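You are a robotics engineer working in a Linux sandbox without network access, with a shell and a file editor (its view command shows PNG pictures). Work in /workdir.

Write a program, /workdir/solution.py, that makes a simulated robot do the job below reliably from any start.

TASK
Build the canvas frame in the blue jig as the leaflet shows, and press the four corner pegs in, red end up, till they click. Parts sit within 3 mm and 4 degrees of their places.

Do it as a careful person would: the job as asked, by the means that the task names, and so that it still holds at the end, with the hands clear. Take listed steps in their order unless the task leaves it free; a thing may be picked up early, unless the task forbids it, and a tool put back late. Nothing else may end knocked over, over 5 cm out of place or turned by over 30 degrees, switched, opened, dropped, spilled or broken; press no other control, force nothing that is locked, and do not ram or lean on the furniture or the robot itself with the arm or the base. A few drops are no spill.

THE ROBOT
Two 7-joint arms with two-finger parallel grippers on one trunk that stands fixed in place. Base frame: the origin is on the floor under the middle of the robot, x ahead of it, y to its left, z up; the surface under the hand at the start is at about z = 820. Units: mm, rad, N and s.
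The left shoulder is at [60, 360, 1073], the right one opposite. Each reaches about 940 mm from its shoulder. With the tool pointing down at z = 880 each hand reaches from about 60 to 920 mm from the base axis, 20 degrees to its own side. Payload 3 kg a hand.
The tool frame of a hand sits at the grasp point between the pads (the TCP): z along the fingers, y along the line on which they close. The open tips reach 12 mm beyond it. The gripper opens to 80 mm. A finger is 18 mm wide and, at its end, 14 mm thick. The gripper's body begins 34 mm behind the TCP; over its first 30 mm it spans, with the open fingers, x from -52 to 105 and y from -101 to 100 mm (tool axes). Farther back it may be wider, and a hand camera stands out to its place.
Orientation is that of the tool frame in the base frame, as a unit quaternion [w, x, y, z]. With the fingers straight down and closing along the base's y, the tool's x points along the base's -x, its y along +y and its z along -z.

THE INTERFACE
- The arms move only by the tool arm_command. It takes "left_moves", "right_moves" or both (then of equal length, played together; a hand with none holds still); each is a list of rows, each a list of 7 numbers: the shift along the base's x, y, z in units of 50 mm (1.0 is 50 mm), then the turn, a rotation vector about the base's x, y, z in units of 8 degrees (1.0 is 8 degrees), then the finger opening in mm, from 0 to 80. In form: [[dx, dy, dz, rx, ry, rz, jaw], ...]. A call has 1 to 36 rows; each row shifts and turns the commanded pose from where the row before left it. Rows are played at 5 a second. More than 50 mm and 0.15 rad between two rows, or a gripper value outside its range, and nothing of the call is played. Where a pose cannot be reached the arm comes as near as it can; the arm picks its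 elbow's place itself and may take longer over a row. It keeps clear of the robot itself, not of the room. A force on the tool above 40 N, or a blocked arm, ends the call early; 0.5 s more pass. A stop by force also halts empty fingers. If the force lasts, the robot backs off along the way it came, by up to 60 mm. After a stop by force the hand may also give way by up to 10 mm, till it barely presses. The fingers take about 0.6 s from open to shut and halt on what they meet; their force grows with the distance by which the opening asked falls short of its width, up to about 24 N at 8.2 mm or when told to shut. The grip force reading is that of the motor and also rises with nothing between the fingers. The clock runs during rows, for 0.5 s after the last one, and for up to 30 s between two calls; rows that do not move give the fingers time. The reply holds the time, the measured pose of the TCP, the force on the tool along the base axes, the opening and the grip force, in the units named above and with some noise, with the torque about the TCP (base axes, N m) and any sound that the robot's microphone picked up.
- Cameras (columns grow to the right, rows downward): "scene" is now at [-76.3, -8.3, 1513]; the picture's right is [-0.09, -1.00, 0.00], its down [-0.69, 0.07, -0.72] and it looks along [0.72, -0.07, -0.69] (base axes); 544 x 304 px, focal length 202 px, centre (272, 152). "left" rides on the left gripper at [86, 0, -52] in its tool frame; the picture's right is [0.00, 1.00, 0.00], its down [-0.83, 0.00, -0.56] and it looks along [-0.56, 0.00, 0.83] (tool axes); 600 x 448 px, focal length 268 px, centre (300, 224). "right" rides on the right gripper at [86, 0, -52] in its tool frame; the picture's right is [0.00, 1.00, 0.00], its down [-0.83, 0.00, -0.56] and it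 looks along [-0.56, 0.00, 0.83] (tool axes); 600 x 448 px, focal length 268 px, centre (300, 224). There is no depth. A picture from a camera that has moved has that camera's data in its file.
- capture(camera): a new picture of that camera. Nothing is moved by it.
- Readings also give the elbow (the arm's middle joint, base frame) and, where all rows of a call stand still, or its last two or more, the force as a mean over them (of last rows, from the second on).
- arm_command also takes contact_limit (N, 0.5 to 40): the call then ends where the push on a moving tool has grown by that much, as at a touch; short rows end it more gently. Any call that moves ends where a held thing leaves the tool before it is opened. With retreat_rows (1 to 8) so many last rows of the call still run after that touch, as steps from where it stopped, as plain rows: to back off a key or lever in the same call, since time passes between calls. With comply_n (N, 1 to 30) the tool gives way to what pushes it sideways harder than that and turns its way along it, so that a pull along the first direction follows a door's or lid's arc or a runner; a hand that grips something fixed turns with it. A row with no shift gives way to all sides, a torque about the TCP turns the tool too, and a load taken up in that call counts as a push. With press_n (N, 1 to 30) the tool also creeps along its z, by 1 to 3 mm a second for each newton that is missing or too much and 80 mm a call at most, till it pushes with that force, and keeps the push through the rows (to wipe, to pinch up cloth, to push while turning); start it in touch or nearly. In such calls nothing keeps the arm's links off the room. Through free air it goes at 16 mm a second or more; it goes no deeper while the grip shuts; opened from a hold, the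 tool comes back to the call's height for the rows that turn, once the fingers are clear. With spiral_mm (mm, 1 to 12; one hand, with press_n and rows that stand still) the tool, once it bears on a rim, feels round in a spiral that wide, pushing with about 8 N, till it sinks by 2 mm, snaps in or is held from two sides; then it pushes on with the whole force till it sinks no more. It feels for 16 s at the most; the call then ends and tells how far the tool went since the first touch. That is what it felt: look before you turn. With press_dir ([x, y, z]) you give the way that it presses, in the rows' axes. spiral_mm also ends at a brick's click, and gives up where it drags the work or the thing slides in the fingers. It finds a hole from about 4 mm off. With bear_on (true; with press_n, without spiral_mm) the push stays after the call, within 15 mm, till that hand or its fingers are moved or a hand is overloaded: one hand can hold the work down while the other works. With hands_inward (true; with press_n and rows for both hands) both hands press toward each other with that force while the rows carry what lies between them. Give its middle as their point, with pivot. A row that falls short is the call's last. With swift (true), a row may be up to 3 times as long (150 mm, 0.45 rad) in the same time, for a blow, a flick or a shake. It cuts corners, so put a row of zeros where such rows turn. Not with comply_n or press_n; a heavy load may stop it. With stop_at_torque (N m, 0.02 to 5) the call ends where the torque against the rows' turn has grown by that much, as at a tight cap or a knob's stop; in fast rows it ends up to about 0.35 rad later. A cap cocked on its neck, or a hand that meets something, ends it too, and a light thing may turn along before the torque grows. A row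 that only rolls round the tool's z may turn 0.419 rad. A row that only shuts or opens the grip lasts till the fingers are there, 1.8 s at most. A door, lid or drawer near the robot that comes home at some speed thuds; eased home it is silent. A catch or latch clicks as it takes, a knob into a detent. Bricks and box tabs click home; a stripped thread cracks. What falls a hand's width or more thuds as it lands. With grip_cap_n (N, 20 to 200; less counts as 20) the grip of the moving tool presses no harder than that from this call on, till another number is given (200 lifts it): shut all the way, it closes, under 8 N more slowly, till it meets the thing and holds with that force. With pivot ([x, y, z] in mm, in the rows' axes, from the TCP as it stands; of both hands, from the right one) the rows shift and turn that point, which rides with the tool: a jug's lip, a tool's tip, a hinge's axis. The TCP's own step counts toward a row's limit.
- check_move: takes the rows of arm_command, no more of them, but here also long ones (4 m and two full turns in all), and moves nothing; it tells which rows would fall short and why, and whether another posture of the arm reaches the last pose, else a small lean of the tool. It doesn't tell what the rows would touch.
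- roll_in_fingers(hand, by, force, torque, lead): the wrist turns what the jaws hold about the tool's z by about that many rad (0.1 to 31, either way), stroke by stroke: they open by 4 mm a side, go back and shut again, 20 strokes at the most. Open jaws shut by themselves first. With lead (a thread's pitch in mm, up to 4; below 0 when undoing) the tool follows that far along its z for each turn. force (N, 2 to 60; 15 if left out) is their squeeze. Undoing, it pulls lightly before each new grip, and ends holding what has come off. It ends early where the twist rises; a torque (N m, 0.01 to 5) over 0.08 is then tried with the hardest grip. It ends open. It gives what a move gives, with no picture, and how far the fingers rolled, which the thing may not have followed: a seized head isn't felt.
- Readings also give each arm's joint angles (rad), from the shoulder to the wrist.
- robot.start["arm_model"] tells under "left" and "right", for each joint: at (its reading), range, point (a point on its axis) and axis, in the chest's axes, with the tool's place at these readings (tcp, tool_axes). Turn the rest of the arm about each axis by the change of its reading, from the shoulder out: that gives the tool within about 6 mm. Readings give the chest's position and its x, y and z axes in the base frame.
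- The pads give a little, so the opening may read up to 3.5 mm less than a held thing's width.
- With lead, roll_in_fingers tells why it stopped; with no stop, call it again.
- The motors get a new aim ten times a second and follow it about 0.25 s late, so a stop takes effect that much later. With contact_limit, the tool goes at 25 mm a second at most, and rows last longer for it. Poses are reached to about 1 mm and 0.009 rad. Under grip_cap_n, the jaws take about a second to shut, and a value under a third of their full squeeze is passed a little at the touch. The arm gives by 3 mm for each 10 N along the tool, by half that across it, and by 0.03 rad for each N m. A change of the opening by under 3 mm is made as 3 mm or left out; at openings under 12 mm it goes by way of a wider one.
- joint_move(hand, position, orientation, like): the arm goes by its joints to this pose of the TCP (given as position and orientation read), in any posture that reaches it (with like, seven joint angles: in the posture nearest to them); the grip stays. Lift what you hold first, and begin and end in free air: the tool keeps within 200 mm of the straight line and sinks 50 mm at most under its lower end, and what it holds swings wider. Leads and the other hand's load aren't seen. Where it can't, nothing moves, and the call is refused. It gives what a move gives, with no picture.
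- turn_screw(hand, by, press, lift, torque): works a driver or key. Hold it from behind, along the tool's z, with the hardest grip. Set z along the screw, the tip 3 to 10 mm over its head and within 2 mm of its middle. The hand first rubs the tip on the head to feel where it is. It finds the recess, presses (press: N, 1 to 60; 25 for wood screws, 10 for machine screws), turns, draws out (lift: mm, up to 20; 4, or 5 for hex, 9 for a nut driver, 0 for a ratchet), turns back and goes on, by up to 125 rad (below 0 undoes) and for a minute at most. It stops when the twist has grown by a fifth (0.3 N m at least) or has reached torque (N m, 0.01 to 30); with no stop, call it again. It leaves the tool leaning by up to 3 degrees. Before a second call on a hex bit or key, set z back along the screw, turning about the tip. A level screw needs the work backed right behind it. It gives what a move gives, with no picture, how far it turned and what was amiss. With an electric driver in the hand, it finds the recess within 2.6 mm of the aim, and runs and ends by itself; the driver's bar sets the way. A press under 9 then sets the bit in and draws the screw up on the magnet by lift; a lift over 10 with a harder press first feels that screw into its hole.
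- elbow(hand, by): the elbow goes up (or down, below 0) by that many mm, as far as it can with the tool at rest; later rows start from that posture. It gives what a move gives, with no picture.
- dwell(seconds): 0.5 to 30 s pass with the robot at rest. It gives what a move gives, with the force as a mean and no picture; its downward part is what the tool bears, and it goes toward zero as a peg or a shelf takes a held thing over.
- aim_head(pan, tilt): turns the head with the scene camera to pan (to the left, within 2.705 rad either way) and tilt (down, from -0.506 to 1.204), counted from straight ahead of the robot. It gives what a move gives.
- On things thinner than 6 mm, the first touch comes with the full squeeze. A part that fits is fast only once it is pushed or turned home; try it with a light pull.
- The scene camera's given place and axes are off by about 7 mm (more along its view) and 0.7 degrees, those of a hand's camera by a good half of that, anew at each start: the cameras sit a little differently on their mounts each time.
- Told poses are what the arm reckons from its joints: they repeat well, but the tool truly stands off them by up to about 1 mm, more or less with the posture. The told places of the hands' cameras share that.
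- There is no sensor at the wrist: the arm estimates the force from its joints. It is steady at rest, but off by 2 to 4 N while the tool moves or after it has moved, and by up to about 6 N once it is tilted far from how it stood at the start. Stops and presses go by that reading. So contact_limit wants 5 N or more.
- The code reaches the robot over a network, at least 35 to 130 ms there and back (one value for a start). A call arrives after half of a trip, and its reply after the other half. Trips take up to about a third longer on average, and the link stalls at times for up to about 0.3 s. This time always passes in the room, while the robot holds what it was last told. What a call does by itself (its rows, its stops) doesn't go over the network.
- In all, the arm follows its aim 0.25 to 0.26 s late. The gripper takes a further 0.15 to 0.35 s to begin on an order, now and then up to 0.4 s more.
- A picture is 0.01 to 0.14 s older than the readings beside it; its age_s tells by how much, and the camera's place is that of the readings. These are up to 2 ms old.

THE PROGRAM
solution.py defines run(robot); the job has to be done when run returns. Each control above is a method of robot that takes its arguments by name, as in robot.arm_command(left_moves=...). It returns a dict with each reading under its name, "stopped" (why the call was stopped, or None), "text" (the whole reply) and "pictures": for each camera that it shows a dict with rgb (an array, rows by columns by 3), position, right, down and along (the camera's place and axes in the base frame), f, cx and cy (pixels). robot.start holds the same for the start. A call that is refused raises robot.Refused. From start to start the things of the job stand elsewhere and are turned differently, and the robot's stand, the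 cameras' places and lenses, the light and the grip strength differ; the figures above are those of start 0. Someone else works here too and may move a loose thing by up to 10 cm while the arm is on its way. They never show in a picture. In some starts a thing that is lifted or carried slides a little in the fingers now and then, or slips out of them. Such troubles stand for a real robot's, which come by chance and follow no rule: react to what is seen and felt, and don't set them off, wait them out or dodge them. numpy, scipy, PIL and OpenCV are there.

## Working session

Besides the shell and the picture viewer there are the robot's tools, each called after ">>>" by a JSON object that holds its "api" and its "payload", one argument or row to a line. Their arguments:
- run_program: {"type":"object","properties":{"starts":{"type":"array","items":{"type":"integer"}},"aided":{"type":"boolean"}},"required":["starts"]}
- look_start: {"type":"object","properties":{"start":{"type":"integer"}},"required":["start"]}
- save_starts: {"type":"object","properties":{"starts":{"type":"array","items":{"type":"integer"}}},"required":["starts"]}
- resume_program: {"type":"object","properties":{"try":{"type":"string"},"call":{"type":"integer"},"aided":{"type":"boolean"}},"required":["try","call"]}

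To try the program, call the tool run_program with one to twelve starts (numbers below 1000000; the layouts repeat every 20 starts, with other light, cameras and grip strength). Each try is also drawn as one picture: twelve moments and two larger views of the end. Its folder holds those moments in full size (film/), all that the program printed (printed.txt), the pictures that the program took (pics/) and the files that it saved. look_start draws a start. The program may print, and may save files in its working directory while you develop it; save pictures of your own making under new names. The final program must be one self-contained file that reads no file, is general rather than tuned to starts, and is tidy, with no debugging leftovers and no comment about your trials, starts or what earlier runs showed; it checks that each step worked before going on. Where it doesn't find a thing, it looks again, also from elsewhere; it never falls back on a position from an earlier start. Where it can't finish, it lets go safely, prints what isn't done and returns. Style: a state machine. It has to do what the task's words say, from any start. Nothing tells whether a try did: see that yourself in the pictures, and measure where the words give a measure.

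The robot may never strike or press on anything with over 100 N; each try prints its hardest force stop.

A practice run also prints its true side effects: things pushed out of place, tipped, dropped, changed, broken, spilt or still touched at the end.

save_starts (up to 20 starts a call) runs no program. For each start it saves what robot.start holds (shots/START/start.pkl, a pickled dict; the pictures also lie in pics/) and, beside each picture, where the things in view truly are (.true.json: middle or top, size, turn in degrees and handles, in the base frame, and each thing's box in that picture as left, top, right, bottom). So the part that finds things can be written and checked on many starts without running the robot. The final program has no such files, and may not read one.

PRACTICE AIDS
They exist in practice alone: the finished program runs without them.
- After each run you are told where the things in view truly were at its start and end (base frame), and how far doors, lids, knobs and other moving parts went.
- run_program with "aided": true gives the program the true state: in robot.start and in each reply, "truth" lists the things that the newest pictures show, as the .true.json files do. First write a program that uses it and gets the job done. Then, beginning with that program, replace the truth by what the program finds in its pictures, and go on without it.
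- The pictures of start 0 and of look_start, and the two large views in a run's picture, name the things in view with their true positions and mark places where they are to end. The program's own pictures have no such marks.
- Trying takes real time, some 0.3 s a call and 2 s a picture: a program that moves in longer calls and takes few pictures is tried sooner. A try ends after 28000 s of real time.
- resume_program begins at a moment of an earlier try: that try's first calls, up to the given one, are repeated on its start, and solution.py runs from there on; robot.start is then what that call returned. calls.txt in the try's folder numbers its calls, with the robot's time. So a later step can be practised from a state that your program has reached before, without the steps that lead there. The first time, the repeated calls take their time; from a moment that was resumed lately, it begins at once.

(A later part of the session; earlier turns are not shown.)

```bash
cd /workdir; cat src/f_job.py; cat dev/debug.py dev/debug2.py dev/lib.py
```

```text
# ----------------------------------------------------------- state machine

SURFACE = 820.0     # roughly the height of the table
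TRAVEL = 65.0       # the TCP of an empty hand above the jig's floor
HOVER = {LONG: 17.0, BRACE: 12.5, SHORT: 12.5, PEG: 15.0}   # a part above its seat, just clear
MAX_TRIES = 9       # for one slot


class State(Enum):
    FIND_JIG = auto()
    CALIBRATE = auto()
    CHOOSE = auto()
    SEARCH = auto()
    APPROACH = auto()
    MAKE_ROOM = auto()
    GRASP = auto()
    CARRY = auto()
    INSERT = auto()
    SET_DOWN = auto()
    RELEASE = auto()
    PRESS = auto()
    RECOVER = auto()
    INSPECT = auto()
    FINISH = auto()
    END = auto()


class Dropped(Exception):
    """The part has left the fingers."""


class Stuck(Exception):
    """The job can't go on."""


class Job:
    """Each state is the method of its name, which returns the next state."""

    def __init__(self, robot):
        self.arms = [Arm(robot, "left"), Arm(robot, "right")]
        self.scene = Scene()
        self.slot = None        # the slot that is being filled
        self.part = None        # the part for it,
        self.grip = None        # how that is taken,
        self.held = None        # its pose in the tool's axes while it is held,
        self.goal = None        # and where it is to be put down
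        self.barred = []        # tool poses at which the fingers met something
        self.hint = None        # where a missing part was last

    def run(self):
        state = State.FIND_JIG
        while state is not State.END:
            try:
                state = getattr(self, state.name.lower())()
            except Dropped:
                state = State.RECOVER
            except Stuck as reason:
                print(f"Stopping: {reason}.")
                state = State.FINISH

    # Moving about

    @property
    def arm(self):
        """The arm at work; the other one rests."""
        return self.arms[0]

    def use(self, arm):
        """Makes an arm the one at work, and sends the other to rest."""
        if arm is not self.arm:
            self.park(self.arm)
            self.arms.reverse()

    def park(self, arm):
        if self.scene.jig:
            arm.rise(self.scene.floor + 2 * TRAVEL)
        arm.move(arm.rest)

    def travel(self, goal, opening=None):
        """Takes the empty hand to a pose, over everything on the board."""
        arm, safe = self.arm, self.scene.floor + TRAVEL
        far = np.linalg.norm((goal.t - arm.tool.t)[:2]) > 15
        if far:
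            arm.rise(safe)
        if opening is not None:
            arm.opening = float(opening)
        if far and goal.t[2] < safe:
            arm.move(goal.at_height(safe))
        return arm.move(goal)

    def look_from(self, spot, height, yaw=0.0, pitch=0.0):
        """Takes a picture from above a spot, or from as near it as the hand may go."""
        arm, jig = self.arm, self.scene.jig.pose
        x, y, _ = jig.local(spot)
        place = jig((min(x, 40.0), y, height))
        place[:2] -= unit((place - arm.shoulder)[:2]) * max(arm.stretch(place) - REACH + 25, 0)
        self.travel(Pose(place, jig.R @ turn(z=yaw * arm.outward) @ turn(y=pitch) @ DOWN), 80)
        return arm.look()

    def scan(self, spot, thorough):
        self.use(min(self.arms, key=lambda arm: arm.stretch(spot) - 60 * (arm is self.arm)))
        views = [self.look_from(spot, 150, yaw) for yaw in (-35, 0)]
        self.scene.take_stock(views, spot, thorough)

    def holding(self):
        lost = "left the tool" in (self.arm.reading["stopped"] or "")
        return self.held is not None and not lost and self.arm.width > 0.6 * self.grip.width

    def held_pose(self):
        """Where the part in the fingers is, if it is still there."""
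        if not self.holding():
            raise Dropped
        return self.arm.tool @ self.held

    def bring(self, tool, speed, **options):
        """Moves the hand with the part in it."""
        self.arm.move(tool, speed, **options)
        return self.held_pose()

    def lower(self, tool, force):
        """Lowers the held part till it touches."""
        self.arm.feel(tool, force)
        return self.held_pose()

    def see_held(self, view):
        """Finds how the part lies in the fingers now; False if the picture doesn't tell."""
        tool, held, axes = view.tool, self.held, np.abs(self.held.R.T)
        doubt = np.r_[axes @ (0.7, 0.4, 4), axes @ (1.0, 2.5, 0.7)]
        for limits in ((0, 0, 6, 0, 3, 0), (9, 0, 9, 0, 9, 0)):
            slides = offspring(tool, twists_within(limits, (3, 1, 3, 1, 4.5, 1)))
            poses = [Pose(t, R) @ held for t, R in zip(*slides)]
            merit, seen = fits(self.part.shape, poses, [view], doubt, tool @ held, judge=support)[0]
            if merit >= VERY_SURE:
                break
        if merit >= SURE:
            self.held = tool.inverse() @ seen.pose
        self.part.pose = tool @ self.held
        return merit >= SURE

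    def sight(self):
        """Looks at the held part and the frame; gives its goal as the arm reckons places."""
        view = self.arm.look()
        self.see_held(view)
        reckoned = view.pose
        self.scene.register(view)
        goal = self.scene.aim(self.slot) if self.goal is None else self.goal
        return reckoned @ view.pose.inverse() @ placing(self.scene, self.part.shape, goal, self.grip)

    # States

    def find_jig(self):
        if self.scene.find_jig([arm.look() for arm in self.arms], SURFACE):
            return State.CALIBRATE
        for arm, (x, y) in product(self.arms[::-1], ((520, 150), (420, 300), (620, 100))):
            self.use(arm)
            arm.move(Pose((x, y * arm.outward, SURFACE + 350), DOWN))
            if self.scene.find_jig([arm.look()], SURFACE):
                return State.CALIBRATE
        raise Stuck("the jig was not found")

    def calibrate(self):
        """Looks at the jig from several sides with each hand, then at the parts on its side."""
        scene, earlier = self.scene, []
        stations = [(-25, 135, 0, 0), (-25, 135, 45, 0), (-25, 135, -60, 0), (10, 140, 0, 25), (0, 55, 0, 0)]
        for arm in self.arms[::-1]:
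            self.use(arm)
            for offset in (0, 12, -12):
                views = [self.look_from(scene.jig.pose((x + offset, offset, 0)), *rest)
                         for x, *rest in stations]
                if scene.calibrate(views, earlier):
                    break
            else:
                raise Stuck(f"the {arm.side} camera's pictures don't fit the jig")
            earlier += views
            arm.mount = Body(None, arm.mount.pose)
            self.scan(scene.jig.pose((-15, 265 * arm.outward, 0)), False)
        return State.CHOOSE

    def choose(self):
        """Takes up the first step of the leaflet that is not done."""
        scene = self.scene
        for slot in scene.slots:
            slot.part = slot.part or next((p for p in scene.loose() if scene.sits_in(slot, p)), None)
            slot.done = slot.done or bool(slot.part) and not slot.shape.round
            if not slot.done:
                break
        else:
            return State.INSPECT
        self.slot = slot
        slot.tries += 1
        if slot.tries > MAX_TRIES:
            raise Stuck(f"the {slot.name} would not go in")
        if slot.part:
            return State.PRESS
        parts = [part for part in scene.loose() if part.shape is slot.shape]
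        if not parts or self.hint is not None:
            return State.SEARCH
        self.part = min(parts, key=lambda part: np.linalg.norm(part.pose.t - scene.jig.pose.t))
        return State.APPROACH

    def search(self):
        """Looks for what is missing: where it was last, then all over the board."""
        scene, hint, self.hint = self.scene, self.hint, None
        spots = [scene.jig.pose((x, y, 0)) for x in (-15, -130) for y in (0, 150, -150, 290, -290)]
        if hint is not None:
            spots = [hint] + sorted(spots, key=lambda spot: np.linalg.norm(spot - hint))
        for spot in spots:
            self.scan(spot, True)
            if not scene.missing():
                break
        if not any(part.shape is self.slot.shape for part in scene.parts if part not in scene.placed()):
            raise Stuck(f"no {self.slot.shape.name} was found")
        return State.CHOOSE

    def approach(self):
        """Comes down over the part, looking at it again and again."""
        scene, part, views = self.scene, self.part, []
        for height in (75, 30, 30, 30):
            choice = choose_grip(scene, self.arms, part, scene.aim(self.slot), self.barred)
            if not choice:
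                return State.MAKE_ROOM
            arm, self.grip = choice
            self.use(arm)
            before = self.grip.tool_at(part.pose)
            self.travel(before.shifted(height * UP), self.grip.opening)
            views = views[-1:] + [arm.look()]
            if not scene.follow(part, views):
                break
            tool = self.grip.tool_at(part.pose)
            if (len(views) > 1 and np.linalg.norm((tool.t - before.t)) < 2.5
                    and has_room(scene, part, part.pose, tool, self.grip.opening)):
                return State.GRASP
        self.hint = part.pose.t
        scene.forget(part)
        return State.SEARCH

    def make_room(self):
        """Drags a bar aside under the shut fingers, so that they fit round the part."""
        scene = self.scene
        choice = choose_drag(scene, self.arms, self.part, scene.aim(self.slot))
        self.hint, self.barred = self.part.pose.t, []
        if choice:
            bar, shift = choice
            self.use(min(self.arms, key=lambda arm: arm.stretch(bar.pose.t)))
            top = bar.pose((0, 0, 0 if bar.shape is LONG else 9))
            touch = Pose(top + TIP * UP, scene.jig.pose.R @ DOWN)
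            self.travel(touch.shifted(20 * UP), 0)
            self.arm.feel(touch.shifted(-6 * UP), 6)
            self.arm.play(shift, speed=15, press_n=6)
        return State.SEARCH

    def grasp(self):
        arm, grip, part = self.arm, self.grip, self.part
        tool = grip.tool_at(part.pose)
        arm.move(tool.shifted(20 * UP))
        arm.feel(tool, 10)
        if arm.tool.t[2] < tool.t[2] + 2.5:
            arm.set_opening(0)
            if -3.5 < arm.width - grip.width < 7:
                self.held = tool.inverse() @ part.pose
                return State.CARRY
            arm.set_opening(grip.opening)
        self.barred.append(tool)
        self.hint = part.pose.t
        return State.SEARCH

    def carry(self):
        """Lifts the part and takes it, low and slowly, to its slot or to a place to regrip it."""
        scene, arm, grip, part = self.scene, self.arm, self.grip, self.part
        self.bring(arm.tool.shifted(22 * UP), 50)
        if not self.see_held(arm.look()) and self.slot.tries < MAX_TRIES / 2:
            return State.SET_DOWN
        goal, self.goal = scene.aim(self.slot), None
        crooked = np.linalg.norm(rotation_vector(self.held.R @ grip.hold.R)) > MAX_LEAN
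        crooked = crooked or arm.width > grip.width + 1
        if crooked or not can_place(scene, arm, part, goal, grip):
            goal = self.goal = resting_place(scene, self.arms, arm, part, grip, goal)
            if goal is None:
                raise Stuck(f"there is no place to regrip the {part.shape.name}")
        start, end = arm.tool, grip.tool_at(placing(scene, part.shape, goal, grip))
        swing = rotation_vector(end.R @ start.R.T)
        for height in start.t[2] + np.arange(0, 80, 4):
            path = [Pose(start.t + share * (end.t - start.t), turn(*share * swing) @ start.R)
                    for share in np.linspace(0, 1, 25)]
            points = np.vstack([(p.at_height(height) @ self.held)(part.shape.cloud) for p in path])
            if scene.clearance(points, part) > 9:
                break
        if height > start.t[2]:
            self.bring(start.at_height(height), 50)
        self.bring(end.at_height(height), 60 if part.shape.round else 100)
        return State.INSERT if self.goal is None or part.shape.round else State.SET_DOWN

    def align(self):
        """Brings the held part squarely over its goal; gives that goal."""
        for _ in range(4):
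            goal = self.sight()
            above = goal.shifted(HOVER[self.part.shape] * UP)
            misses = above(self.part.shape.cloud) - self.part.points()
            if (np.abs(misses).max(0) < (0.8, 0.8, 2.0)).all():
                break
            self.bring(above @ self.held.inverse(), 25, contact_limit=10)
        self.bring(above.shifted(-1.5 * UP) @ self.held.inverse(), 25, contact_limit=10)
        return goal

    def insert(self):
        arm, shape = self.arm, self.part.shape
        for _ in range(4):
            goal = self.align()
            depth = goal.t[2] + (4.5 if shape.round else 2.0)
            seat = self.lower(goal.shifted(-3 * UP) @ self.held.inverse(), 8)
            if seat.t[2] > depth:
                arm.play((0, 0, 0), press_n=9, spiral_mm=3)
                seat = self.held_pose()
            if seat.t[2] <= depth:
                break
            self.bring(goal.shifted((HOVER[shape] + 2) * UP) @ self.held.inverse(), 50)
        else:
            return State.SET_DOWN
        if shape is LONG:
            arm.play(self.scene.jig.pose.R[:, 0] * 1.5 * np.sign(self.slot.pose.t[0]), speed=10)
        return State.RELEASE

    def set_down(self):
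        self.lower(self.arm.tool.shifted(-70 * UP), 6)
        return State.RELEASE

    def release(self):
        """Lets go, and looks at where the part has come to lie."""
        scene, arm, part = self.scene, self.arm, self.part
        part.pose, self.held, self.barred = arm.tool @ self.held, None, []
        arm.set_opening(self.grip.release)
        arm.move(Pose(arm.tool.t + 45 * UP, arm.tool.R))
        view = arm.look()
        scene.register(view)
        if scene.follow(part, [view], (1, 1, 4, 3, 3, 1) if part.shape.round else (2, 2, 2, 3, 2, 2)):
            return State.CHOOSE
        scene.forget(part)
        self.hint = part.pose.t
        return State.SEARCH

    def press(self):
        """Presses a peg home with the tips of the shut fingers."""
        scene, slot = self.scene, self.slot
        peg, home = slot.part, scene.aim(slot).shifted(-PROUD * UP)
        self.use(min(self.arms, key=lambda arm: arm.stretch(home.t) - 400 * (
            arm is self.arm and arm.stretch(home.t) <= REACH)))
        arm, lever = self.arm, (PEG.half[2] + TIP) * UP
        above = Pose(peg.pose.t + lever + 8 * UP, scene.jig.pose.R @ DOWN)
        self.travel(above.shifted(12 * UP), 0)
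        arm.move(above)
        for force in (22, 32):
            arm.feel(above.at_height(home.t[2] - 6).shifted(lever), force)
            depth = arm.tool.t[2] - lever[2] - home.t[2]
            clicked = "snap" in arm.reading["text"]
            arm.move(above)
            if clicked:
                break
        slot.done = clicked or abs(depth) < 2
        peg.pose = home.shifted(max(depth, 0) * UP)
        if not slot.done:
            scene.forget(peg)
            self.hint = home.t
            return State.SEARCH
        return State.CHOOSE

    def recover(self):
        """Waits for a part that has slipped out to come to rest."""
        self.hint, self.held = (self.arm.tool @ self.held).t, None
        self.scene.forget(self.part)
        self.arm.wait(1.0)
        self.arm.rise(self.scene.floor + TRAVEL + 15)
        return State.SEARCH

    def inspect(self):
        """Looks the finished frame over; a peg that stands too high is pressed again."""
        scene = self.scene
        views = [self.look_from(scene.jig.pose((-20, 0, 0)), 120, yaw) for yaw in (-30, 0)]
        for view in views:
            scene.register(view)
        for slot in scene.slots:
            if slot.shape.round:
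                seen = scene.follow(slot.part, views, (0.5, 0.5, 3, 1, 1, 1))
                slot.done = not seen or scene.misfit(slot, slot.part)[0][2] < 3
            else:
                slot.done = scene.sits_in(slot, slot.part)
        again = any(slot.shape.round and not slot.done for slot in scene.slots)
        return State.CHOOSE if again else State.FINISH

    def finish(self):
        """Lets go of anything held, takes the hands away and tells what is not done."""
        if self.holding():
            self.arm.feel(self.arm.tool.shifted(-80 * UP), 6)
            self.arm.set_opening(self.grip.release)
        for arm in self.arms:
            self.park(arm)
        undone = [slot.name for slot in self.scene.slots if not slot.done]
        print("Not done: " + ", ".join(undone) + "." if undone else "The frame is built and pegged.")
        return State.END


def run(robot):
    Job(robot).run()


# ======== development only
import pickle, time as _time
np.set_printoptions(suppress=True, linewidth=200, precision=1)
_OUT = open('out.txt', 'w'); _LOG = []; _NOW = {'t': 0, 'truth': []}
def note(*a): _OUT.write(f"[{_NOW['t']:.0f}] " + ' '.join(map(str, a)) + '\n'); _OUT.flush()
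_WALL = {}; _T0 = _time.time()
class _Spy:
    def __init__(s, robot): s.r = robot; s.start = robot.start; s.Refused = robot.Refused; s.n = 0
    def __getattr__(s, name):
        def call(**kw):
            t0 = _time.time(); r = getattr(s.r, name)(**kw); s.n += 1; _WALL[name] = _WALL.get(name, 0) + _time.time() - t0
            _NOW['t'] = r.get('time', _NOW['t']); _NOW['truth'] = r.get('truth', _NOW['truth']); _NOW['n'] = s.n
            if name == 'capture': _NOW['pic'] = r['pictures'][kw['camera']]
            else:
                extra = [l[:70] for l in r['text'].split('\n') if not l.startswith(('left', 'right', 'chest', 'time', 'head pan', 'stops so far', 'stopped: the force on the tool changed', 'force, mean'))]
                extra = [l for l in extra if 'changed by as m' not in l]
                if extra: note('   call', s.n, *extra)
            return r
        return call
_look = Arm.look
def _spy_look(self):
    v = _look(self); v.index = len(_LOG)
    _LOG.append(dict(hand=self.side, pic=_NOW['pic'], tool=(v.tool.t, v.tool.R), opening=v.opening, truth=_NOW['truth'], t=_NOW['t'], call=_NOW['n'], tag=_NOW.get('state', ''), mount=(self.mount.pose.t, self.mount.pose.R)))
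    return v
Arm.look = _spy_look
def _save(): note('WALL', _time.strftime('%H:%M:%S', _time.gmtime(_T0)), round(_time.time() - _T0), 'cpu', round(_time.process_time()), {k: round(v) for k, v in _WALL.items()}); pickle.dump(_LOG, open('log.pkl', 'wb'))
def _rel(job, p): return np.round(p - (job.scene.jig.pose.t if job.scene.jig else 0), 1)
def _true(job, shape=None, near=None):
    key = {'long bar': 'long', 'short bar': 'short', 'cross brace': 'brace', 'peg': 'peg'}
    T = [t for t in _NOW['truth'] if any(k in t['name'] for k in ([key[shape.name]] if shape else key.values())) and 'rack' not in t['name']]
    if near is not None: T = sorted(T, key=lambda t: np.linalg.norm(np.array(t['centre']) - near))[:1]
    return ' '.join(f"{t['name'].split()[0 if 'peg' not in t['name'] else 1][:2]}{_rel(job, np.array(t['centre'])).round().astype(int)}y{t['yaw']:.0f}t{t['tilt']}" for t in T)
def _true_held(j, view):
    key = {'long bar': 'long', 'short bar': 'short', 'cross brace': 'brace', 'peg': 'corner peg'}[j.part.shape.name]
    T = sorted([t for t in _NOW['truth'] if key in t['name']], key=lambda t: np.linalg.norm(np.array(t['centre']) - view.tool.t))[:1]
    return ' '.join(f"err{(j.part.pose.t - t['centre'])} t{t['tilt']}" for t in T)
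_JOB = []
def _wrap(cls, name, after):
    f = getattr(cls, name)
    def g(self, *a, **k):
        r = f(self, *a, **k); after(self, r, *a, **k); return r
    setattr(cls, name, g)
for _s in State:
    if _s is State.END: continue
    def _mk(name, f):
        def g(self):
            _NOW['state'] = name
            if name != 'choose': note(name.upper(), self.slot.name if self.slot else '', self.arm.side[0] if self.arm else '', f"#{_NOW.get('n')} pic{len(_LOG)}")
            return f(self)
        return g
    setattr(Job, _s.name.lower(), _mk(_s.name.lower(), getattr(Job, _s.name.lower())))
def _desc(b): return f"{b.shape.name[:5]} {_rel(_JOB[0], b.pose.t)} y{b.pose.yaw:.1f} t{b.pose.tilt:.1f}"
_fits = fits; _ALL = []
def fits(*a, **k):
    r = _fits(*a, **k); _ALL.extend(r); _NOW['merit'] = r[0][0] if r else 0; return r
_wrap(Scene, 'follow', lambda s, r, part, views, *a: note('  follow', r, _desc(part), f"m{_NOW['merit']:.2f}", '|', _true(_JOB[0], part.shape, part.pose.t)))
_disc = Scene.discover
def _discover(s, views, spot, th):
    _ALL.clear(); r = _disc(s, views, spot, th)
    for m, b in _ALL:
        if b in s.parts: note('  discover', th, _desc(b), f"m{m:.2f}", '|', _true(_JOB[0], b.shape, b.pose.t))
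    if not r:
        rest = sorted([f for f in _ALL if f[0] > .4], key=lambda f: -f[0])[:2]
        note('  nothing more', th, [x.name[:2] for x in s.missing()], *[f"{_desc(b)} m{m:.2f} {s.possible(b)}" for m, b in rest])
    return r
Scene.discover = _discover
_wrap(Scene, 'calibrate', lambda s, r, views, e: note('  calib', r, s.jig.pose.t, round(s.jig.pose.yaw, 2), np.round([support(s.jig, [v]) for v in views], 2).tolist()))
_wrap(Job, 'see_held', lambda j, r, view: note('  held', r, f"m{_NOW['merit']:.2f}", (j.held @ j.grip.hold).t + j.grip.hold.R @ np.zeros(3), rotation_vector(j.held.R @ j.grip.hold.R), 'w', j.arm.width, '|', _true_held(j, view)))
_wrap(Job, 'sight', lambda j, r: note('  sight miss', (r.t - j.part.pose.t), rotation_vector(r.R @ j.part.pose.R.T), 'goal', _rel(j, r.t)))
_wrap(Job, 'lower', lambda j, r, tool, f: note('  lowered', _rel(j, r.t), 'tool miss', tool.t - j.arm.tool.t, rotation_vector(tool.R @ j.arm.tool.R.T), 'F', j.arm.reading[j.arm.side + '_force'], '|', _true(j, j.part.shape, r.t)))
_wrap(Job, 'press', lambda j, r: note('  pressed', j.slot.done, _desc(j.slot.part) if j.slot.part else None, '|', _true(j, PEG, j.arm.tool.t)))
_wrap(Job, 'inspect', lambda j, r: note('  END', _true(j)))
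_wrap(Job, 'search', lambda j, r: note('  ALL', _true(j)))
_print = print
def print(*a): note('PRINT', *a); _print(*a)
def run(robot):
    job = Job(_Spy(robot)); _JOB.append(job)
    try: job.run()
    except Exception:
        import traceback; note(traceback.format_exc()); raise
    finally: _save()
import pickle,sys,time,glob,os
for f in sorted(glob.glob('/workdir/src/[a-e]_*.py')): exec(compile(open(f).read(),f,'exec'))
np.set_printoptions(suppress=True,linewidth=200,precision=2)
def draw(view,bodies,s=2,screens=(),shade=True):
    im=cv2.resize((255*(view.rgb/255.)**.7*(0.6+0.4*view.clear[...,None] if shade else 1)).astype(np.uint8),None,fx=s,fy=s,interpolation=cv2.INTER_CUBIC)
    for b in bodies:
        m=Match(b,view,list(bodies)+list(screens),2.0)
        for (u,v),w,o in zip((view.project(b.pose(m.local))+.5)*s-.5,m.weights,m.offsets):
            cv2.circle(im,(int(round(u)),int(round(v))),1,(0,255,0) if w>.3 and abs(o)<.9 else (255,0,255),-1)
    return np.ascontiguousarray(im[::-1,::-1])
def crop(view,point,r=40,s=4,bodies=(),screens=()):
    im=draw(view,bodies,s,screens)[::-1,::-1]
    im=np.pad(im,((r*s,r*s),(r*s,r*s),(0,0)))
    u,v=np.rint(view.project(np.array([point]))[0]).astype(int).clip(0,[599,447])*s
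    return np.ascontiguousarray(im[v:v+2*r*s,u:u+2*r*s][::-1,::-1])
def label(im,t):
    cv2.putText(im,str(t),(3,14),cv2.FONT_HERSHEY_SIMPLEX,.5,(255,255,255),1); return im
def mont(ims,cols,out='/workdir/view/m.png'):
    h=max(i.shape[0] for i in ims); w=max(i.shape[1] for i in ims)
    ims=[np.pad(i,((0,h-i.shape[0]),(0,w-i.shape[1]),(0,0))) for i in ims]
    while len(ims)%cols: ims.append(np.zeros_like(ims[0]))
    cv2.imwrite(out,np.vstack([np.hstack(ims[i:i+cols]) for i in range(0,len(ims),cols)])[:,:,::-1])
def rawlog(run): return pickle.load(open(glob.glob(f'/workdir/runs/{run}*/log.pkl')[0],'rb'))
def mkview(l,mount=None):
    if mount is None: mount=Body(None,Pose(*l['mount']),None)
    return View(l['pic'],Pose(*l['tool']),l['opening'],mount)
def jig_truth(L):
    for l in L:
        for t in l['truth']:
            if 'jig' in t['name']: return np.array(t['centre'])*[1,1,0]+[0,0,852]
KIND={'long frame bar':LONG,'short frame bar':SHORT,'cross brace':BRACE,'corner peg':PEG}
def true_bodies(l,dz=-1.3):
    return [Body(KIND[t['name']],Pose(np.array(t['centre'])+[0,0,dz],turn(z=t['yaw']))) for t in l['truth'] if t['name'] in KIND]
def load(run):
    """log with calibrated mounts filled in, and the jig"""
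    L=rawlog(run); c=glob.glob(f'/workdir/runs/{run}*/')[0]+'cal.pkl'
    if not os.path.exists(c):
        sc=Scene(); sc.jig=Body(JIG,Pose(jig_truth(L)),(10,10,10,.05,.05,2)); earlier=[]; M={}
        for h in ('right','left'):
            ls=[l for l in L if l['hand']==h and l['tag'].startswith('cal')]
            if run.startswith('009'): ls=ls[:5]
            m=Body(None,Pose(*ls[0]['mount']),MOUNT_DOUBT); vs=[mkview(l,m) for l in ls]
            sc.calibrate(vs,earlier); earlier+=vs; M[h]=(m.pose.t,m.pose.R)
        pickle.dump((M,(sc.jig.pose.t,sc.jig.pose.R)),open(c,'wb'))
    M,j=pickle.load(open(c,'rb'))
    if run.startswith('008'):
        for l in L: l['mount']=M[l['hand']]
    return L,Body(JIG,Pose(*j),(1,1,1,.05,.05,.3))
R8=['008_start0','008_start3','008_start5','008_start11','008_start15','008_start19']
```

```bash
cd /workdir; ls runs/011_start15 runs/011_start15/* | head -60; tail -3 runs/011_start*/out.txt; grep -n "" runs/011_start15/out.txt | sed -n '100,330p' | cut -c1-190
```

```text
runs/011_start15/calls.txt
runs/011_start15/film.png
runs/011_start15/log.pkl
runs/011_start15/out.txt
runs/011_start15/printed.txt
runs/011_start15/solution.py

runs/011_start15:
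calls.txt
film
film.png
log.pkl
out.txt
pics
printed.txt
solution.py

runs/011_start15/film:
00_0s.png
01_42s.png
02_79s.png
03_103s.png
04_149s.png
05_208s.png
06_289s.png
07_415s.png
08_578s.png
09_683s.png
10_801s.png
11_929s.png

runs/011_start15/pics:
000_left.json
000_left.png
000_right.json
000_right.png
000_scene.json
000_scene.png
001_left.json
001_left.png
002_right.json
002_right.png
003_left.json
003_left.png
004_right.json
004_right.png
008_right.json
008_right.png
010_right.json
010_right.png
013_right.json
013_right.png
017_right.json
017_right.png
020_right.json
020_right.png
024_right.json
024_right.png
026_right.json
026_right.png
100:[214]   sight miss [  0.2  -0.3 -13.4] [ 0.6 -0.5  0.4] goal [-0.5  0.2  9.8]
101:[215]   held True m0.72 [-0.9  0.2 -0.3] [ 0.5 -0.2 -0.1] w 25.2 | err[-0.7  0.8 -0.1] t0
102:[215]   sight miss [  0.1  -0.2 -12.4] [ 0.  -0.3 -0.1] goal [-0.2  0.4 10. ]
103:[219]   lowered [ 0.7 -0.   9.8] tool miss [-0.8  0.4 -2.8] [0.1 0.8 0.4] F [-2.2, 2.0, 3.1] | cr[ 1  0 10]y0t0
104:[219] RELEASE cross brace r #149 pic51
105:[224]   follow True cross [ 0.6 -0.  10.2] y-0.5 t0.6 m0.84 | cr[ 1  0 10]y0t0
106:[224] APPROACH left short bar r #153 pic52
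107:[227]   follow True short [  -0.6 -189.7    4.8] y0.1 t1.0 m0.80 | sh[   0 -190    4]y0t0
108:[228]   follow True short [  -0.2 -189.7    4.5] y0.0 t0.3 m0.79 | sh[   0 -190    4]y0t0
109:[228] GRASP left short bar r #158 pic54
110:[234] CARRY left short bar r #161 pic54
111:[236]   held True m0.82 [0.1 0.1 0.4] [ 0.3 -0.3 -0.1] w 31.3 | err[-0.7 -0.2 -0.4] t0
112:[242] INSERT left short bar r #165 pic55
113:[242]   held True m0.91 [0.1 0.2 0.4] [ 0.3 -0.3 -0.1] w 31.3 | err[-0.2  0.3  0.1] t0
114:[242]   sight miss [ -0.2  -0.6 -28.8] [-0.1  0.3 -0.4] goal [ -0.2 104.5   9.7]
115:[244]   held True m0.91 [0.1 0.2 0.4] [ 0.4 -0.3 -0.2] w 31.3 | err[-0.2  0.1 -0.5] t1
116:[244]   sight miss [  0.6  -0.4 -12.4] [ 0.7 -0.1  0.2] goal [ -0.2 104.4   9.5]
117:[245]   held True m0.92 [0.1 0.2 0.4] [ 0.4 -0.3 -0.2] w 31.3 | err[-0.6  0.2 -0.8] t0
118:[245]   sight miss [  0.1   0.4 -12.1] [-0.   0.1  0.2] goal [ -0.1 104.5   9.6]
119:[249]   lowered [  0.3 104.6  10.2] tool miss [-0.4 -0.1 -3.6] [-0.   0.2  0.1] F [-2.3, -4.2, 5.0] | sh[  0 104  10]y0t0
120:[249] RELEASE left short bar r #172 pic58
121:[253]   follow True short [  0.1 104.8   9.6] y0.1 t0.2 m0.84 | sh[  0 105  10]y0t0
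122:[253] APPROACH right short bar r #176 pic59
123:[258]   follow True short [  -0.5 -340.     5.1] y0.1 t0.7 m0.86 | sh[   0 -340    4]y0t0
124:[260]   follow True short [  -0.4 -339.7    4.3] y0.1 t0.2 m0.75 | sh[   0 -340    4]y0t0
125:[260] GRASP right short bar r #181 pic61
126:[265] CARRY right short bar r #184 pic61
127:[267]   held True m0.74 [0.4 0.1 0.4] [ 0.4 -0.5 -0. ] w 31.3 | err[-1.   0.4 -0.6] t0
128:[272] INSERT right short bar r #188 pic62
129:[272]   held True m0.79 [0.4 0.1 0.4] [ 0.8 -0.4 -0.1] w 31.3 | err[-0.2 -0.2 -0.9] t1
130:[272]   sight miss [ -0.2  -0.2 -28.3] [0.6 0.5 0. ] goal [  -0.1 -104.6    9.3]
131:[274]   held True m0.81 [0.4 0.2 0.4] [ 1.  -0.5 -0.1] w 31.3 | err[-0.4  0.2 -0.3] t0
132:[274]   sight miss [  0.    0.1 -12.9] [0.5 0.3 0. ] goal [  -0.1 -103.9    9.3]
133:[278]   lowered [   0.1 -104.1   10.1] tool miss [-0.1  0.2 -3.8] [ 0.2 -0.  -0.1] F [0.0, 0.6, 0.7] | sh[   0 -104   10]y0t0
134:[278] RELEASE right short bar r #193 pic64
135:[280]   follow True short [  -0.1 -104.4   10.2] y-0.1 t0.3 m0.87 | sh[   0 -104   10]y0t0
136:[280] APPROACH far right peg r #196 pic65
137:[289]   follow True peg [ 80.4 188.9   7.6] y0.0 t0.0 m0.80 | pe[ 80 189  10]y-90t0
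138:[291]   follow True peg [ 80.8 188.9   7.1] y0.0 t0.0 m0.80 | pe[ 80 189  10]y-90t0
139:[291] GRASP far right peg l #202 pic67
140:[296] CARRY far right peg l #205 pic67
141:[298]   held True m0.67 [-0.6 -0.1 -0.4] [-0.1  2.1  0. ] w 10.7 | err[ 0.8 -0.2 -1.7] t0
142:[304] INSERT far right peg l #209 pic68
143:[304]   held True m0.71 [-0.8 -0.4 -0.2] [-0.4  2.3  0. ] w 10.7 | err[ 1.7  0.3 -1.5] t0
144:[304]   sight miss [ -0.7  -0.5 -21.2] [-0.4 -2.3  0.2] goal [-73.7 104.6  20.8]
145:[305]   held True m0.94 [-0.9 -0.5 -0.1] [-0.4  2.8  0. ] w 10.7 | err[ 1.2 -0.1 -2. ] t3
146:[305]   sight miss [ -0.2   0.8 -14.8] [-0.1 -0.3  0.1] goal [-73.7 104.5  20.7]
147:[306]   held True m0.93 [-1.  -0.6 -0. ] [-0.4  2.8  0. ] w 10.7 | err[ 1.8 -0.5 -2. ] t3
148:[306]   sight miss [  0.2   0.  -14.7] [-0.1 -0.3  0.1] goal [-73.6 104.4  20.8]
149:[310]   lowered [-73.5 104.3  20.1] tool miss [-0.1  0.2 -2.3] [-0.3 -0.1  0.1] F [-0.7, 1.2, 3.5] | pe[-75 105  22]y-90t3
150:[310] RELEASE far right peg l #216 pic71
151:[313]   follow True peg [-73.4 104.5  19.1] y0.0 t0.0 m0.87 | pe[-75 105  22]y-90t3
152:[313] APPROACH far right peg l #219 pic72
153:[322]   follow True peg [-74.1 104.2  19. ] y0.0 t0.0 m0.87 | pe[-75 105  22]y-90t3
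154:[324]   follow True peg [-74.3 104.4  20. ] y0.0 t0.0 m0.87 | pe[-75 105  22]y-90t3
155:[324] GRASP far right peg r #225 pic74
156:[329] CARRY far right peg r #228 pic74
157:[331]   held True m0.52 [-0.2  0.1 -0.9] [-0.   0.4 -0. ] w 10.5 | err[ 0.8  1.  -1.6] t3
158:[339] INSERT far right peg r #232 pic75
159:[339]   held False m0.34 [-0.2  0.1 -0.9] [-0.   0.4 -0. ] w 10.5 | err[ 8.3 -0.1 -3.7] t35
160:[339]   sight miss [  0.1  -0.7 -23. ] [ 0.1 -0.3  0.2] goal [  73.7 -103.9   20.8]
161:[343]   held False m0.34 [-0.2  0.1 -0.9] [-0.   0.4 -0. ] w 10.5 | err[ 9.3  0.4 -5.1] t43
162:[343]   sight miss [  0.1  -0.2 -13.5] [-0.2 -0.   0.2] goal [  73.7 -104.1   20.9]
163:[347]   lowered [  75.7 -103.3   33.7] tool miss [ -1.8  -0.9 -15.8] [ 0.3  0.5 -0.4] F [-1.0, 4.4, 0.7] | pe[  64 -103   40]y-101t52
164:[364]    call 239 the right tool went since the first touch: [2.8, -0.8, -6.9]
165:[367]   held False m0.31 [-0.2  0.1 -0.9] [-0.   0.4 -0. ] w 10.3 | err[12.6  0.4 -9.3] t73
166:[367]   sight miss [  1.1  -0.5 -17. ] [-0.   0.   0.3] goal [  74.  -104.3   21.1]
167:[369]   held False m0.30 [-0.2  0.1 -0.9] [-0.   0.4 -0. ] w 10.3 | err[12.4  0.7 -9.6] t73
168:[369]   sight miss [ -1.2   0.2 -14.9] [-0.   0.2 -0.3] goal [  73.6 -104.3   21. ]
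169:[372]   held False m0.32 [-0.2  0.1 -0.9] [-0.   0.4 -0. ] w 10.3 | err[12.7  0.4 -9.3] t73
170:[372]   sight miss [  0.6  -0.4 -15.2] [ 0.2 -0.2  0.2] goal [  73.7 -104.2   21. ]
171:[376]   lowered [  74.5 -104.6   31.3] tool miss [ -0.8   0.3 -13.3] [-0.   0.1  0.2] F [-0.2, 1.0, 0.1] | pe[  62 -105   42]y-94t81
172:[393]    call 249 the right tool went since the first touch: [2.4, 0.9, -4.6]
173:[393] RELEASE far right peg r #249 pic80
174:[398]   follow False peg [  77.  -103.2   24.5] y0.2 t0.4 m0.30 | pe[  65 -103   36]y-87t102
175:[398] SEARCH far right peg r #253 pic81
176:[402]   nothing more False ['pe']
177:[402]   nothing more True ['pe'] peg [  65.4 -102.6   32.6] y175.7 t102.2 m0.57 True peg [  66.8 -102.1   31.2] y-172.4 t94.7 m0.57 True
178:[407]   nothing more False ['pe']
179:[407]   nothing more True ['pe'] peg [  67.3 -102.2   32.2] y172.1 t98.5 m0.57 True peg [  67.3 -102.2   32.2] y-178.6 t98.4 m0.57 True
180:[412]   nothing more False ['pe']
181:[412]   nothing more True ['pe']
182:[417]   nothing more False ['pe'] peg [  52.  -474.8   37.5] y-0.2 t7.8 m0.42 False
183:[417]   nothing more True ['pe'] peg [  60.5 -107.8   39.7] y-171.2 t102.1 m0.55 False peg [  55.4 -113.5   44.9] y-178.1 t102.3 m0.49 False
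184:[422]   nothing more False ['pe']
185:[422]   nothing more True ['pe']
186:[431]   nothing more False ['pe']
187:[431]   nothing more True ['pe']
188:[436]   follow True peg [ 81.6 241.4   6.8] y0.0 t0.0 m0.86 | pe[ 80 241  10]y-90t0
189:[436]   nothing more False ['pe']
190:[436]   nothing more True ['pe'] peg [ 93.7 242.1 -11.6] y-178.2 t43.5 m0.64 False peg [ 91.2 241.3  -8.4] y-141.2 t44.1 m0.62 False
191:[444]   nothing more False ['pe']
192:[444]   nothing more True ['pe']
193:[452]   nothing more False ['pe']
194:[452]   nothing more True ['pe']
195:[457]   follow True peg [ 82.  345.1   6.6] y0.0 t0.0 m0.84 | pe[ 80 345  10]y-90t0
196:[457]   follow True peg [ 81.4 240.2   7.1] y0.0 t0.0 m0.85 | pe[ 80 241  10]y-90t0
197:[457]   follow True peg [ 81.8 292.5   6.8] y0.0 t0.0 m0.85 | pe[ 80 293  10]y-90t0
198:[457]   nothing more False ['pe'] peg [-40.5 461.1 -25.7] y-0.1 t6.1 m0.52 True peg [-43.7 451.4 -13.5] y-0.0 t5.3 m0.52 True
199:[457]   nothing more True ['pe'] peg [-29.1 484.3 -18.6] y-100.1 t46.3 m0.56 True peg [-29.1 488.6 -20. ] y-99.7 t46.1 m0.54 True
200:[463]   nothing more False ['pe']
201:[463]   nothing more True ['pe'] peg [-27.8 457.3  -3.9] y175.2 t61.3 m0.51 False peg [-35.2 452.4   4. ] y179.5 t61.2 m0.50 False
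202:[463]   ALL lo[ 200 -206  -10]y-90t13 sh[ 126 -102    8]y0t13 lo[  55 -206   24]y-90t13 sh[ 128 -310    6]y0t13 cr[ 128 -206    6]y0t13 pe[ 80 345  10]y-90t0 pe[ 80 293  10]y-90t0 pe[ 80
203:[463] APPROACH far right peg l #300 pic103
204:[466]   follow True peg [ 80.8 240.7   7.1] y0.0 t0.0 m0.77 | pe[ 80 241  10]y-90t0
205:[467]   follow True peg [ 80.8 240.7   7.2] y0.0 t0.0 m0.77 | pe[ 80 241  10]y-90t0
206:[467] GRASP far right peg l #304 pic105
207:[473] CARRY far right peg l #307 pic105
208:[474]   held True m0.88 [-0.1 -0.3 -0.8] [-0.1  0.6  0. ] w 10.7 | err[ 0.3 -0.  -1.6] t0
209:[481] INSERT far right peg l #311 pic106
210:[481]   held True m0.91 [-0.2 -0.4 -0.8] [-0.3  1.   0. ] w 10.7 | err[ 1.2 -0.  -1.8] t0
211:[481]   sight miss [ -0.1   1.4 -20.4] [-0.4 -0.9 -0.1] goal [-74.6 105.1  21.2]
212:[482]   held True m0.92 [-0.2 -0.5 -0.8] [-0.4  1.1  0. ] w 10.7 | err[ 0.4  0.4 -1.6] t0
213:[482]   sight miss [ -0.4  -0.4 -15.9] [-0.4 -0.2  0.4] goal [-74.7 104.8  21. ]
214:[485]    call 316 stopped in row 4 (left hand): the held thing left the tool; the comman
215:[485] RECOVER far right peg l #316 pic108
216:[488] SEARCH far right peg l #318 pic108
217:[492]   discover False peg [-74.5 104.8   3.2] y-0.0 t5.1 m0.84 | pe[-76 105  10]y-102t0
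218:[492]   nothing more False ['pe'] peg [-74.5 104.8   3.2] y-0.0 t5.1 m0.84 False peg [-71.5 104.    0.6] y0.0 t4.3 m0.84 False
219:[492]   nothing more True ['pe'] peg [-72.7 102.8   8.9] y126.1 t16.8 m0.84 False peg [-77.4 106.3   7.9] y-39.9 t11.8 m0.84 False
220:[497]   follow True peg [-72.5 102.9   3.9] y0.0 t0.0 m0.86 | pe[-76 105  10]y-102t0
221:[497]   nothing more False ['pe'] peg [-72.2 103.2   3.1] y-0.0 t2.3 m0.77 False peg [-73.  103.7   3.7] y-0.0 t3.2 m0.77 False
222:[497]   nothing more True ['pe'] peg [-68.  100.7   3. ] y158.2 t19.8 m0.79 False peg [-67.3 100.6   7.9] y159.9 t31.5 m0.78 False
223:[502]   follow True peg [-75.5 103.5   5.2] y0.0 t0.0 m0.88 | pe[-76 105  10]y-102t0
224:[502]   nothing more False ['pe']
225:[502]   nothing more True ['pe'] peg [104.8 252.6 -24. ] y-135.6 t138.0 m0.42 False
226:[507]   follow True peg [-73.5 105.6   6. ] y0.0 t0.0 m0.63 | pe[-76 105  10]y-102t0
227:[507]   nothing more False ['pe']
228:[507]   nothing more True ['pe']
229:[512]   nothing more False ['pe'] peg [-73.5 112.4 -20. ] y0.0 t2.7 m0.53 True peg [-74.3 110.1 -15.9] y-0.1 t1.3 m0.52 True
230:[512]   nothing more True ['pe'] peg [-72.5 118.5 -26.5] y-96.2 t143.4 m0.63 False peg [-72.4 116.4 -21.1] y-99.3 t143.2 m0.59 False
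231:[518]   nothing more False ['pe']
232:[518]   nothing more True ['pe'] peg [-30.1 455.    0.2] y-177.2 t63.9 m0.49 False peg [-33.5 452.9   3.7] y169.0 t81.2 m0.48 False
233:[523]   follow True peg [ 81.8 345.2   6.4] y0.0 t0.0 m0.84 | pe[ 80 345  10]y-90t0
234:[523]   follow True peg [ 81.4 292.6   6.8] y0.0 t0.0 m0.85 | pe[ 80 293  10]y-90t0
235:[523]   nothing more False ['pe'] peg [-52.  431.2  15.1] y0.0 t4.5 m0.47 False peg [-51.3 432.4  11.5] y0.1 t2.8 m0.46 False
236:[523]   nothing more True ['pe'] peg [-36.3 463.7   4.5] y-100.1 t46.1 m0.57 False peg [-33.8 473.5  -6.6] y-100.6 t45.0 m0.54 False
237:[531]   nothing more False ['pe']
238:[531]   nothing more True ['pe']
239:[536]   nothing more False ['pe']
240:[536]   nothing more True ['pe']
241:[541]   nothing more False ['pe']
242:[541]   nothing more True ['pe']
243:[545]   nothing more False ['pe'] peg [  51.8 -476.5   36.5] y-0.3 t9.1 m0.52 False peg [  51.5 -472.7   38.4] y-0.0 t2.6 m0.49 False
244:[545]   nothing more True ['pe'] peg [  64.9 -474.5   39.7] y-160.3 t54.0 m0.40 False
245:[545]   ALL lo[ 200 -206  -10]y-90t13 sh[ 126 -102    8]y0t13 lo[  55 -206   24]y-90t13 sh[ 128 -310    6]y0t13 cr[ 128 -206    6]y0t13 pe[ 80 345  10]y-90t0 pe[ 80 293  10]y-90t0 pe[-76
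246:[545] APPROACH far right peg r #363 pic130
247:[545] MAKE_ROOM far right peg r #363 pic130
248:[545] SEARCH far right peg r #363 pic130
249:[554]   follow True peg [-74.5 104.1   6.4] y0.0 t0.0 m0.87 | pe[-76 105  10]y-102t0
250:[554]   nothing more False ['pe']
251:[554]   nothing more True ['pe']
252:[559]   follow True peg [-73.8 103.6   5.9] y0.0 t0.0 m0.86 | pe[-76 105  10]y-102t0
253:[559]   nothing more False ['pe']
254:[559]   nothing more True ['pe']
255:[564]   follow True peg [-75.6 103.7   6. ] y0.0 t0.0 m0.89 | pe[-76 105  10]y-102t0
256:[564]   nothing more False ['pe']
257:[564]   nothing more True ['pe']
258:[570]   follow True peg [-73.7 105.5   6.3] y0.0 t0.0 m0.78 | pe[-76 105  10]y-102t0
259:[570]   nothing more False ['pe']
260:[570]   nothing more True ['pe']
261:[575]   nothing more False ['pe'] peg [-74.1 110.4 -16.2] y0.0 t3.8 m0.52 True peg [-74.  110.9 -18.6] y0.0 t1.1 m0.51 True
262:[575]   nothing more True ['pe'] peg [-72.3 117.  -25.8] y-120.1 t51.3 m0.50 False peg [-71.2 122.  -28.3] y79.3 t82.2 m0.42 False
263:[581]   nothing more False ['pe']
264:[581]   nothing more True ['pe'] peg [-29.8 455.3  -0. ] y-174.5 t63.0 m0.46 False peg [-32.5 450.1   6.1] y175.8 t72.8 m0.42 False
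265:[586]   follow True peg [ 82.3 345.1   6.2] y0.0 t0.0 m0.84 | pe[ 80 345  10]y-90t0
266:[586]   follow True peg [ 82.  292.5   6.5] y0.0 t0.0 m0.85 | pe[ 80 293  10]y-90t0
267:[586]   nothing more False ['pe'] peg [-41.2 458.5 -23.3] y0.3 t6.5 m0.52 True peg [-39.  472.3 -38. ] y-0.2 t6.6 m0.51 True
268:[586]   nothing more True ['pe'] peg [-33.8 471.9  -3.7] y-99.7 t47.1 m0.58 False peg [-31.2 478.3 -11.6] y-100.2 t46.9 m0.51 True
269:[594]   nothing more False ['pe']
270:[594]   nothing more True ['pe']
271:[599]   nothing more False ['pe']
272:[599]   nothing more True ['pe']
273:[604]   nothing more False ['pe']
274:[604]   nothing more True ['pe']
275:[608]   nothing more False ['pe'] peg [  55.1 -478.7   34.2] y-0.0 t4.8 m0.47 False peg [  53.9 -476.8   35.5] y-0.0 t2.6 m0.45 False
276:[608]   nothing more True ['pe'] peg [  62.6 -106.2   37.8] y-178.7 t102.5 m0.55 False peg [  57.3 -112.    43.2] y-173.3 t103.7 m0.52 False
277:[608]   ALL lo[ 200 -206  -10]y-90t13 sh[ 126 -102    8]y0t13 lo[  55 -206   24]y-90t13 sh[ 128 -310    6]y0t13 cr[ 128 -206    6]y0t13 pe[ 80 345  10]y-90t0 pe[ 80 293  10]y-90t0 pe[-76
278:[608] APPROACH far right peg r #409 pic152
279:[608] MAKE_ROOM far right peg r #409 pic152
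280:[608] SEARCH far right peg r #409 pic152
281:[617]   follow True peg [-74.5 104.3   6.8] y0.0 t0.0 m0.87 | pe[-76 105  10]y-102t0
282:[617]   nothing more False ['pe']
283:[617]   nothing more True ['pe']
284:[622]   follow True peg [-74.2 103.8   6.2] y0.0 t0.0 m0.79 | pe[-76 105  10]y-102t0
285:[622]   nothing more False ['pe']
286:[622]   nothing more True ['pe']
287:[628]   follow True peg [-75.4 103.9   6.3] y0.0 t0.0 m0.89 | pe[-76 105  10]y-102t0
288:[628]   nothing more False ['pe']
289:[628]   nothing more True ['pe'] peg [ 89.6 245.9  -7.2] y-144.9 t131.3 m0.44 False peg [105.  253.2 -24.2] y-136.5 t138.7 m0.42 False
290:[633]   follow True peg [-73.8 105.2   6.6] y0.0 t0.0 m0.69 | pe[-76 105  10]y-102t0
291:[633]   nothing more False ['pe']
292:[633]   nothing more True ['pe']
293:[638]   nothing more False ['pe'] peg [-71.  122.1 -41.1] y-0.1 t5.7 m0.52 True peg [-72.9 114.5 -27.6] y-0.0 t3.8 m0.51 True
294:[638]   nothing more True ['pe'] peg [-72.4 116.5 -27.8] y-119.1 t43.4 m0.51 False peg [-73.  114.  -19.7] y-100.0 t49.4 m0.48 False
295:[644]   nothing more False ['pe']
296:[644]   nothing more True ['pe'] peg [-29.9 456.3  -1.2] y174.6 t63.4 m0.47 False peg [-33.8 453.6   2.9] y174.8 t62.3 m0.47 False
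297:[649]   follow True peg [ 81.1 345.    7.2] y0.0 t0.0 m0.83 | pe[ 80 345  10]y-90t0
298:[649]   follow True peg [ 80.9 292.7   7.4] y0.0 t0.0 m0.85 | pe[ 80 293  10]y-90t0
299:[649]   nothing more False ['pe'] peg [-54.3 436.7   9.7] y-0.0 t5.5 m0.52 False peg [-41.5 458.4 -23.7] y0.3 t6.5 m0.52 True
300:[649]   nothing more True ['pe'] peg [-29.9 486.  -20.1] y-100.0 t44.9 m0.58 True peg [-33.6 474.2  -6. ] y-99.4 t46.6 m0.58 False
301:[657]   nothing more False ['pe']
302:[657]   nothing more True ['pe']
303:[662]   nothing more False ['pe']
304:[662]   nothing more True ['pe']
305:[667]   nothing more False ['pe']
306:[667]   nothing more True ['pe']
307:[671]   nothing more False ['pe'] peg [  55.3 -479.5   34.1] y-0.0 t7.8 m0.47 False peg [  49.5 -472.3   38.7] y0.4 t7.6 m0.47 False
308:[671]   nothing more True ['pe'] peg [  59.6 -479.4   46.8] y141.1 t57.2 m0.61 False peg [  63.7 -105.    37.2] y-175.0 t103.5 m0.57 False
309:[671]   ALL lo[ 200 -206  -10]y-90t13 sh[ 126 -102    8]y0t13 lo[  55 -206   24]y-90t13 sh[ 128 -310    6]y0t13 cr[ 128 -206    6]y0t13 pe[ 80 345  10]y-90t0 pe[ 80 293  10]y-90t0 pe[-76
310:[671] APPROACH far right peg r #455 pic174
311:[671] MAKE_ROOM far right peg r #455 pic174
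312:[671] SEARCH far right peg r #455 pic174
313:[680]   follow True peg [-74.5 104.1   6.3] y0.0 t0.0 m0.88 | pe[-76 105  10]y-102t0
314:[680]   nothing more False ['pe']
315:[680]   nothing more True ['pe']
316:[685]   follow True peg [-73.7 103.6   6. ] y0.0 t0.0 m0.87 | pe[-76 105  10]y-102t0
317:[685]   nothing more False ['pe']
318:[685]   nothing more True ['pe']
319:[690]   follow True peg [-75.7 103.7   6.3] y0.0 t0.0 m0.89 | pe[-76 105  10]y-102t0
320:[690]   nothing more False ['pe']
321:[690]   nothing more True ['pe'] peg [ 84.8 294.1   0.9] y-101.9 t51.0 m0.53 False peg [ 79.  290.    7.2] y-120.5 t49.9 m0.53 True
322:[695]   follow True peg [-74.  105.3   6.6] y0.0 t0.0 m0.76 | pe[-76 105  10]y-102t0
323:[695]   nothing more False ['pe']
324:[695]   nothing more True ['pe']
325:[700]   nothing more False ['pe'] peg [-75.7 104.3  -3. ] y-0.0 t5.4 m0.55 False peg [-75.4 106.1  -6.6] y0.0 t5.5 m0.52 True
326:[700]   nothing more True ['pe'] peg [-71.5 119.6 -28.8] y-108.5 t146.8 m0.63 False peg [-71.9 119.2 -32.5] y-99.6 t43.5 m0.49 False
327:[705]   nothing more False ['pe']
328:[705]   nothing more True ['pe'] peg [-37.6 451.9   5.5] y-159.2 t64.5 m0.52 False peg [-34.6 452.8   3.8] y-173.7 t62.1 m0.52 False
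329:[711]   follow True peg [ 81.3 344.9   7. ] y0.0 t0.0 m0.84 | pe[ 80 345  10]y-90t0
330:[711]   follow True peg [ 81.  292.5   7.4] y0.0 t0.0 m0.85 | pe[ 80 293  10]y-90t0tail: option used in invalid context -- 3
```

```bash
cd /workdir; for f in runs/011_start*/out.txt; do tail -n 3 $f | cut -c1-400; done; cat runs/011_start15/printed.txt | tail -20; grep -n "call " runs/011_start15/out.txt | cut -c1-200
```

```text
[276] FINISH cross brace l #161 pic60
[285] PRINT Not done: cross brace, left short bar, right short bar, far right peg, near right peg, far left peg, near left peg.
[285] WALL 20:16:44 564 cpu 93 {'capture': 74, 'arm_command': 396, 'dwell': 4}
[924] FINISH far right peg r #639 pic262
[929] PRINT Not done: far right peg, near right peg, far left peg, near left peg.
[929] WALL 20:16:43 1873 cpu 116 {'capture': 287, 'arm_command': 1470, 'dwell': 4}
[439] FINISH near left peg l #304 pic90
[446] PRINT The frame is built and pegged.
[446] WALL 20:16:42 977 cpu 45 {'capture': 98, 'arm_command': 835}
Stopping: the far right peg would not go in.
Not done: far right peg, near right peg, far left peg, near left peg.
49:[115]    call 78 stopped in row 16 (left hand): the held thing left the tool; the comma
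164:[364]    call 239 the right tool went since the first touch: [2.8, -0.8, -6.9]
172:[393]    call 249 the right tool went since the first touch: [2.4, 0.9, -4.6]
214:[485]    call 316 stopped in row 4 (left hand): the held thing left the tool; the comman
```

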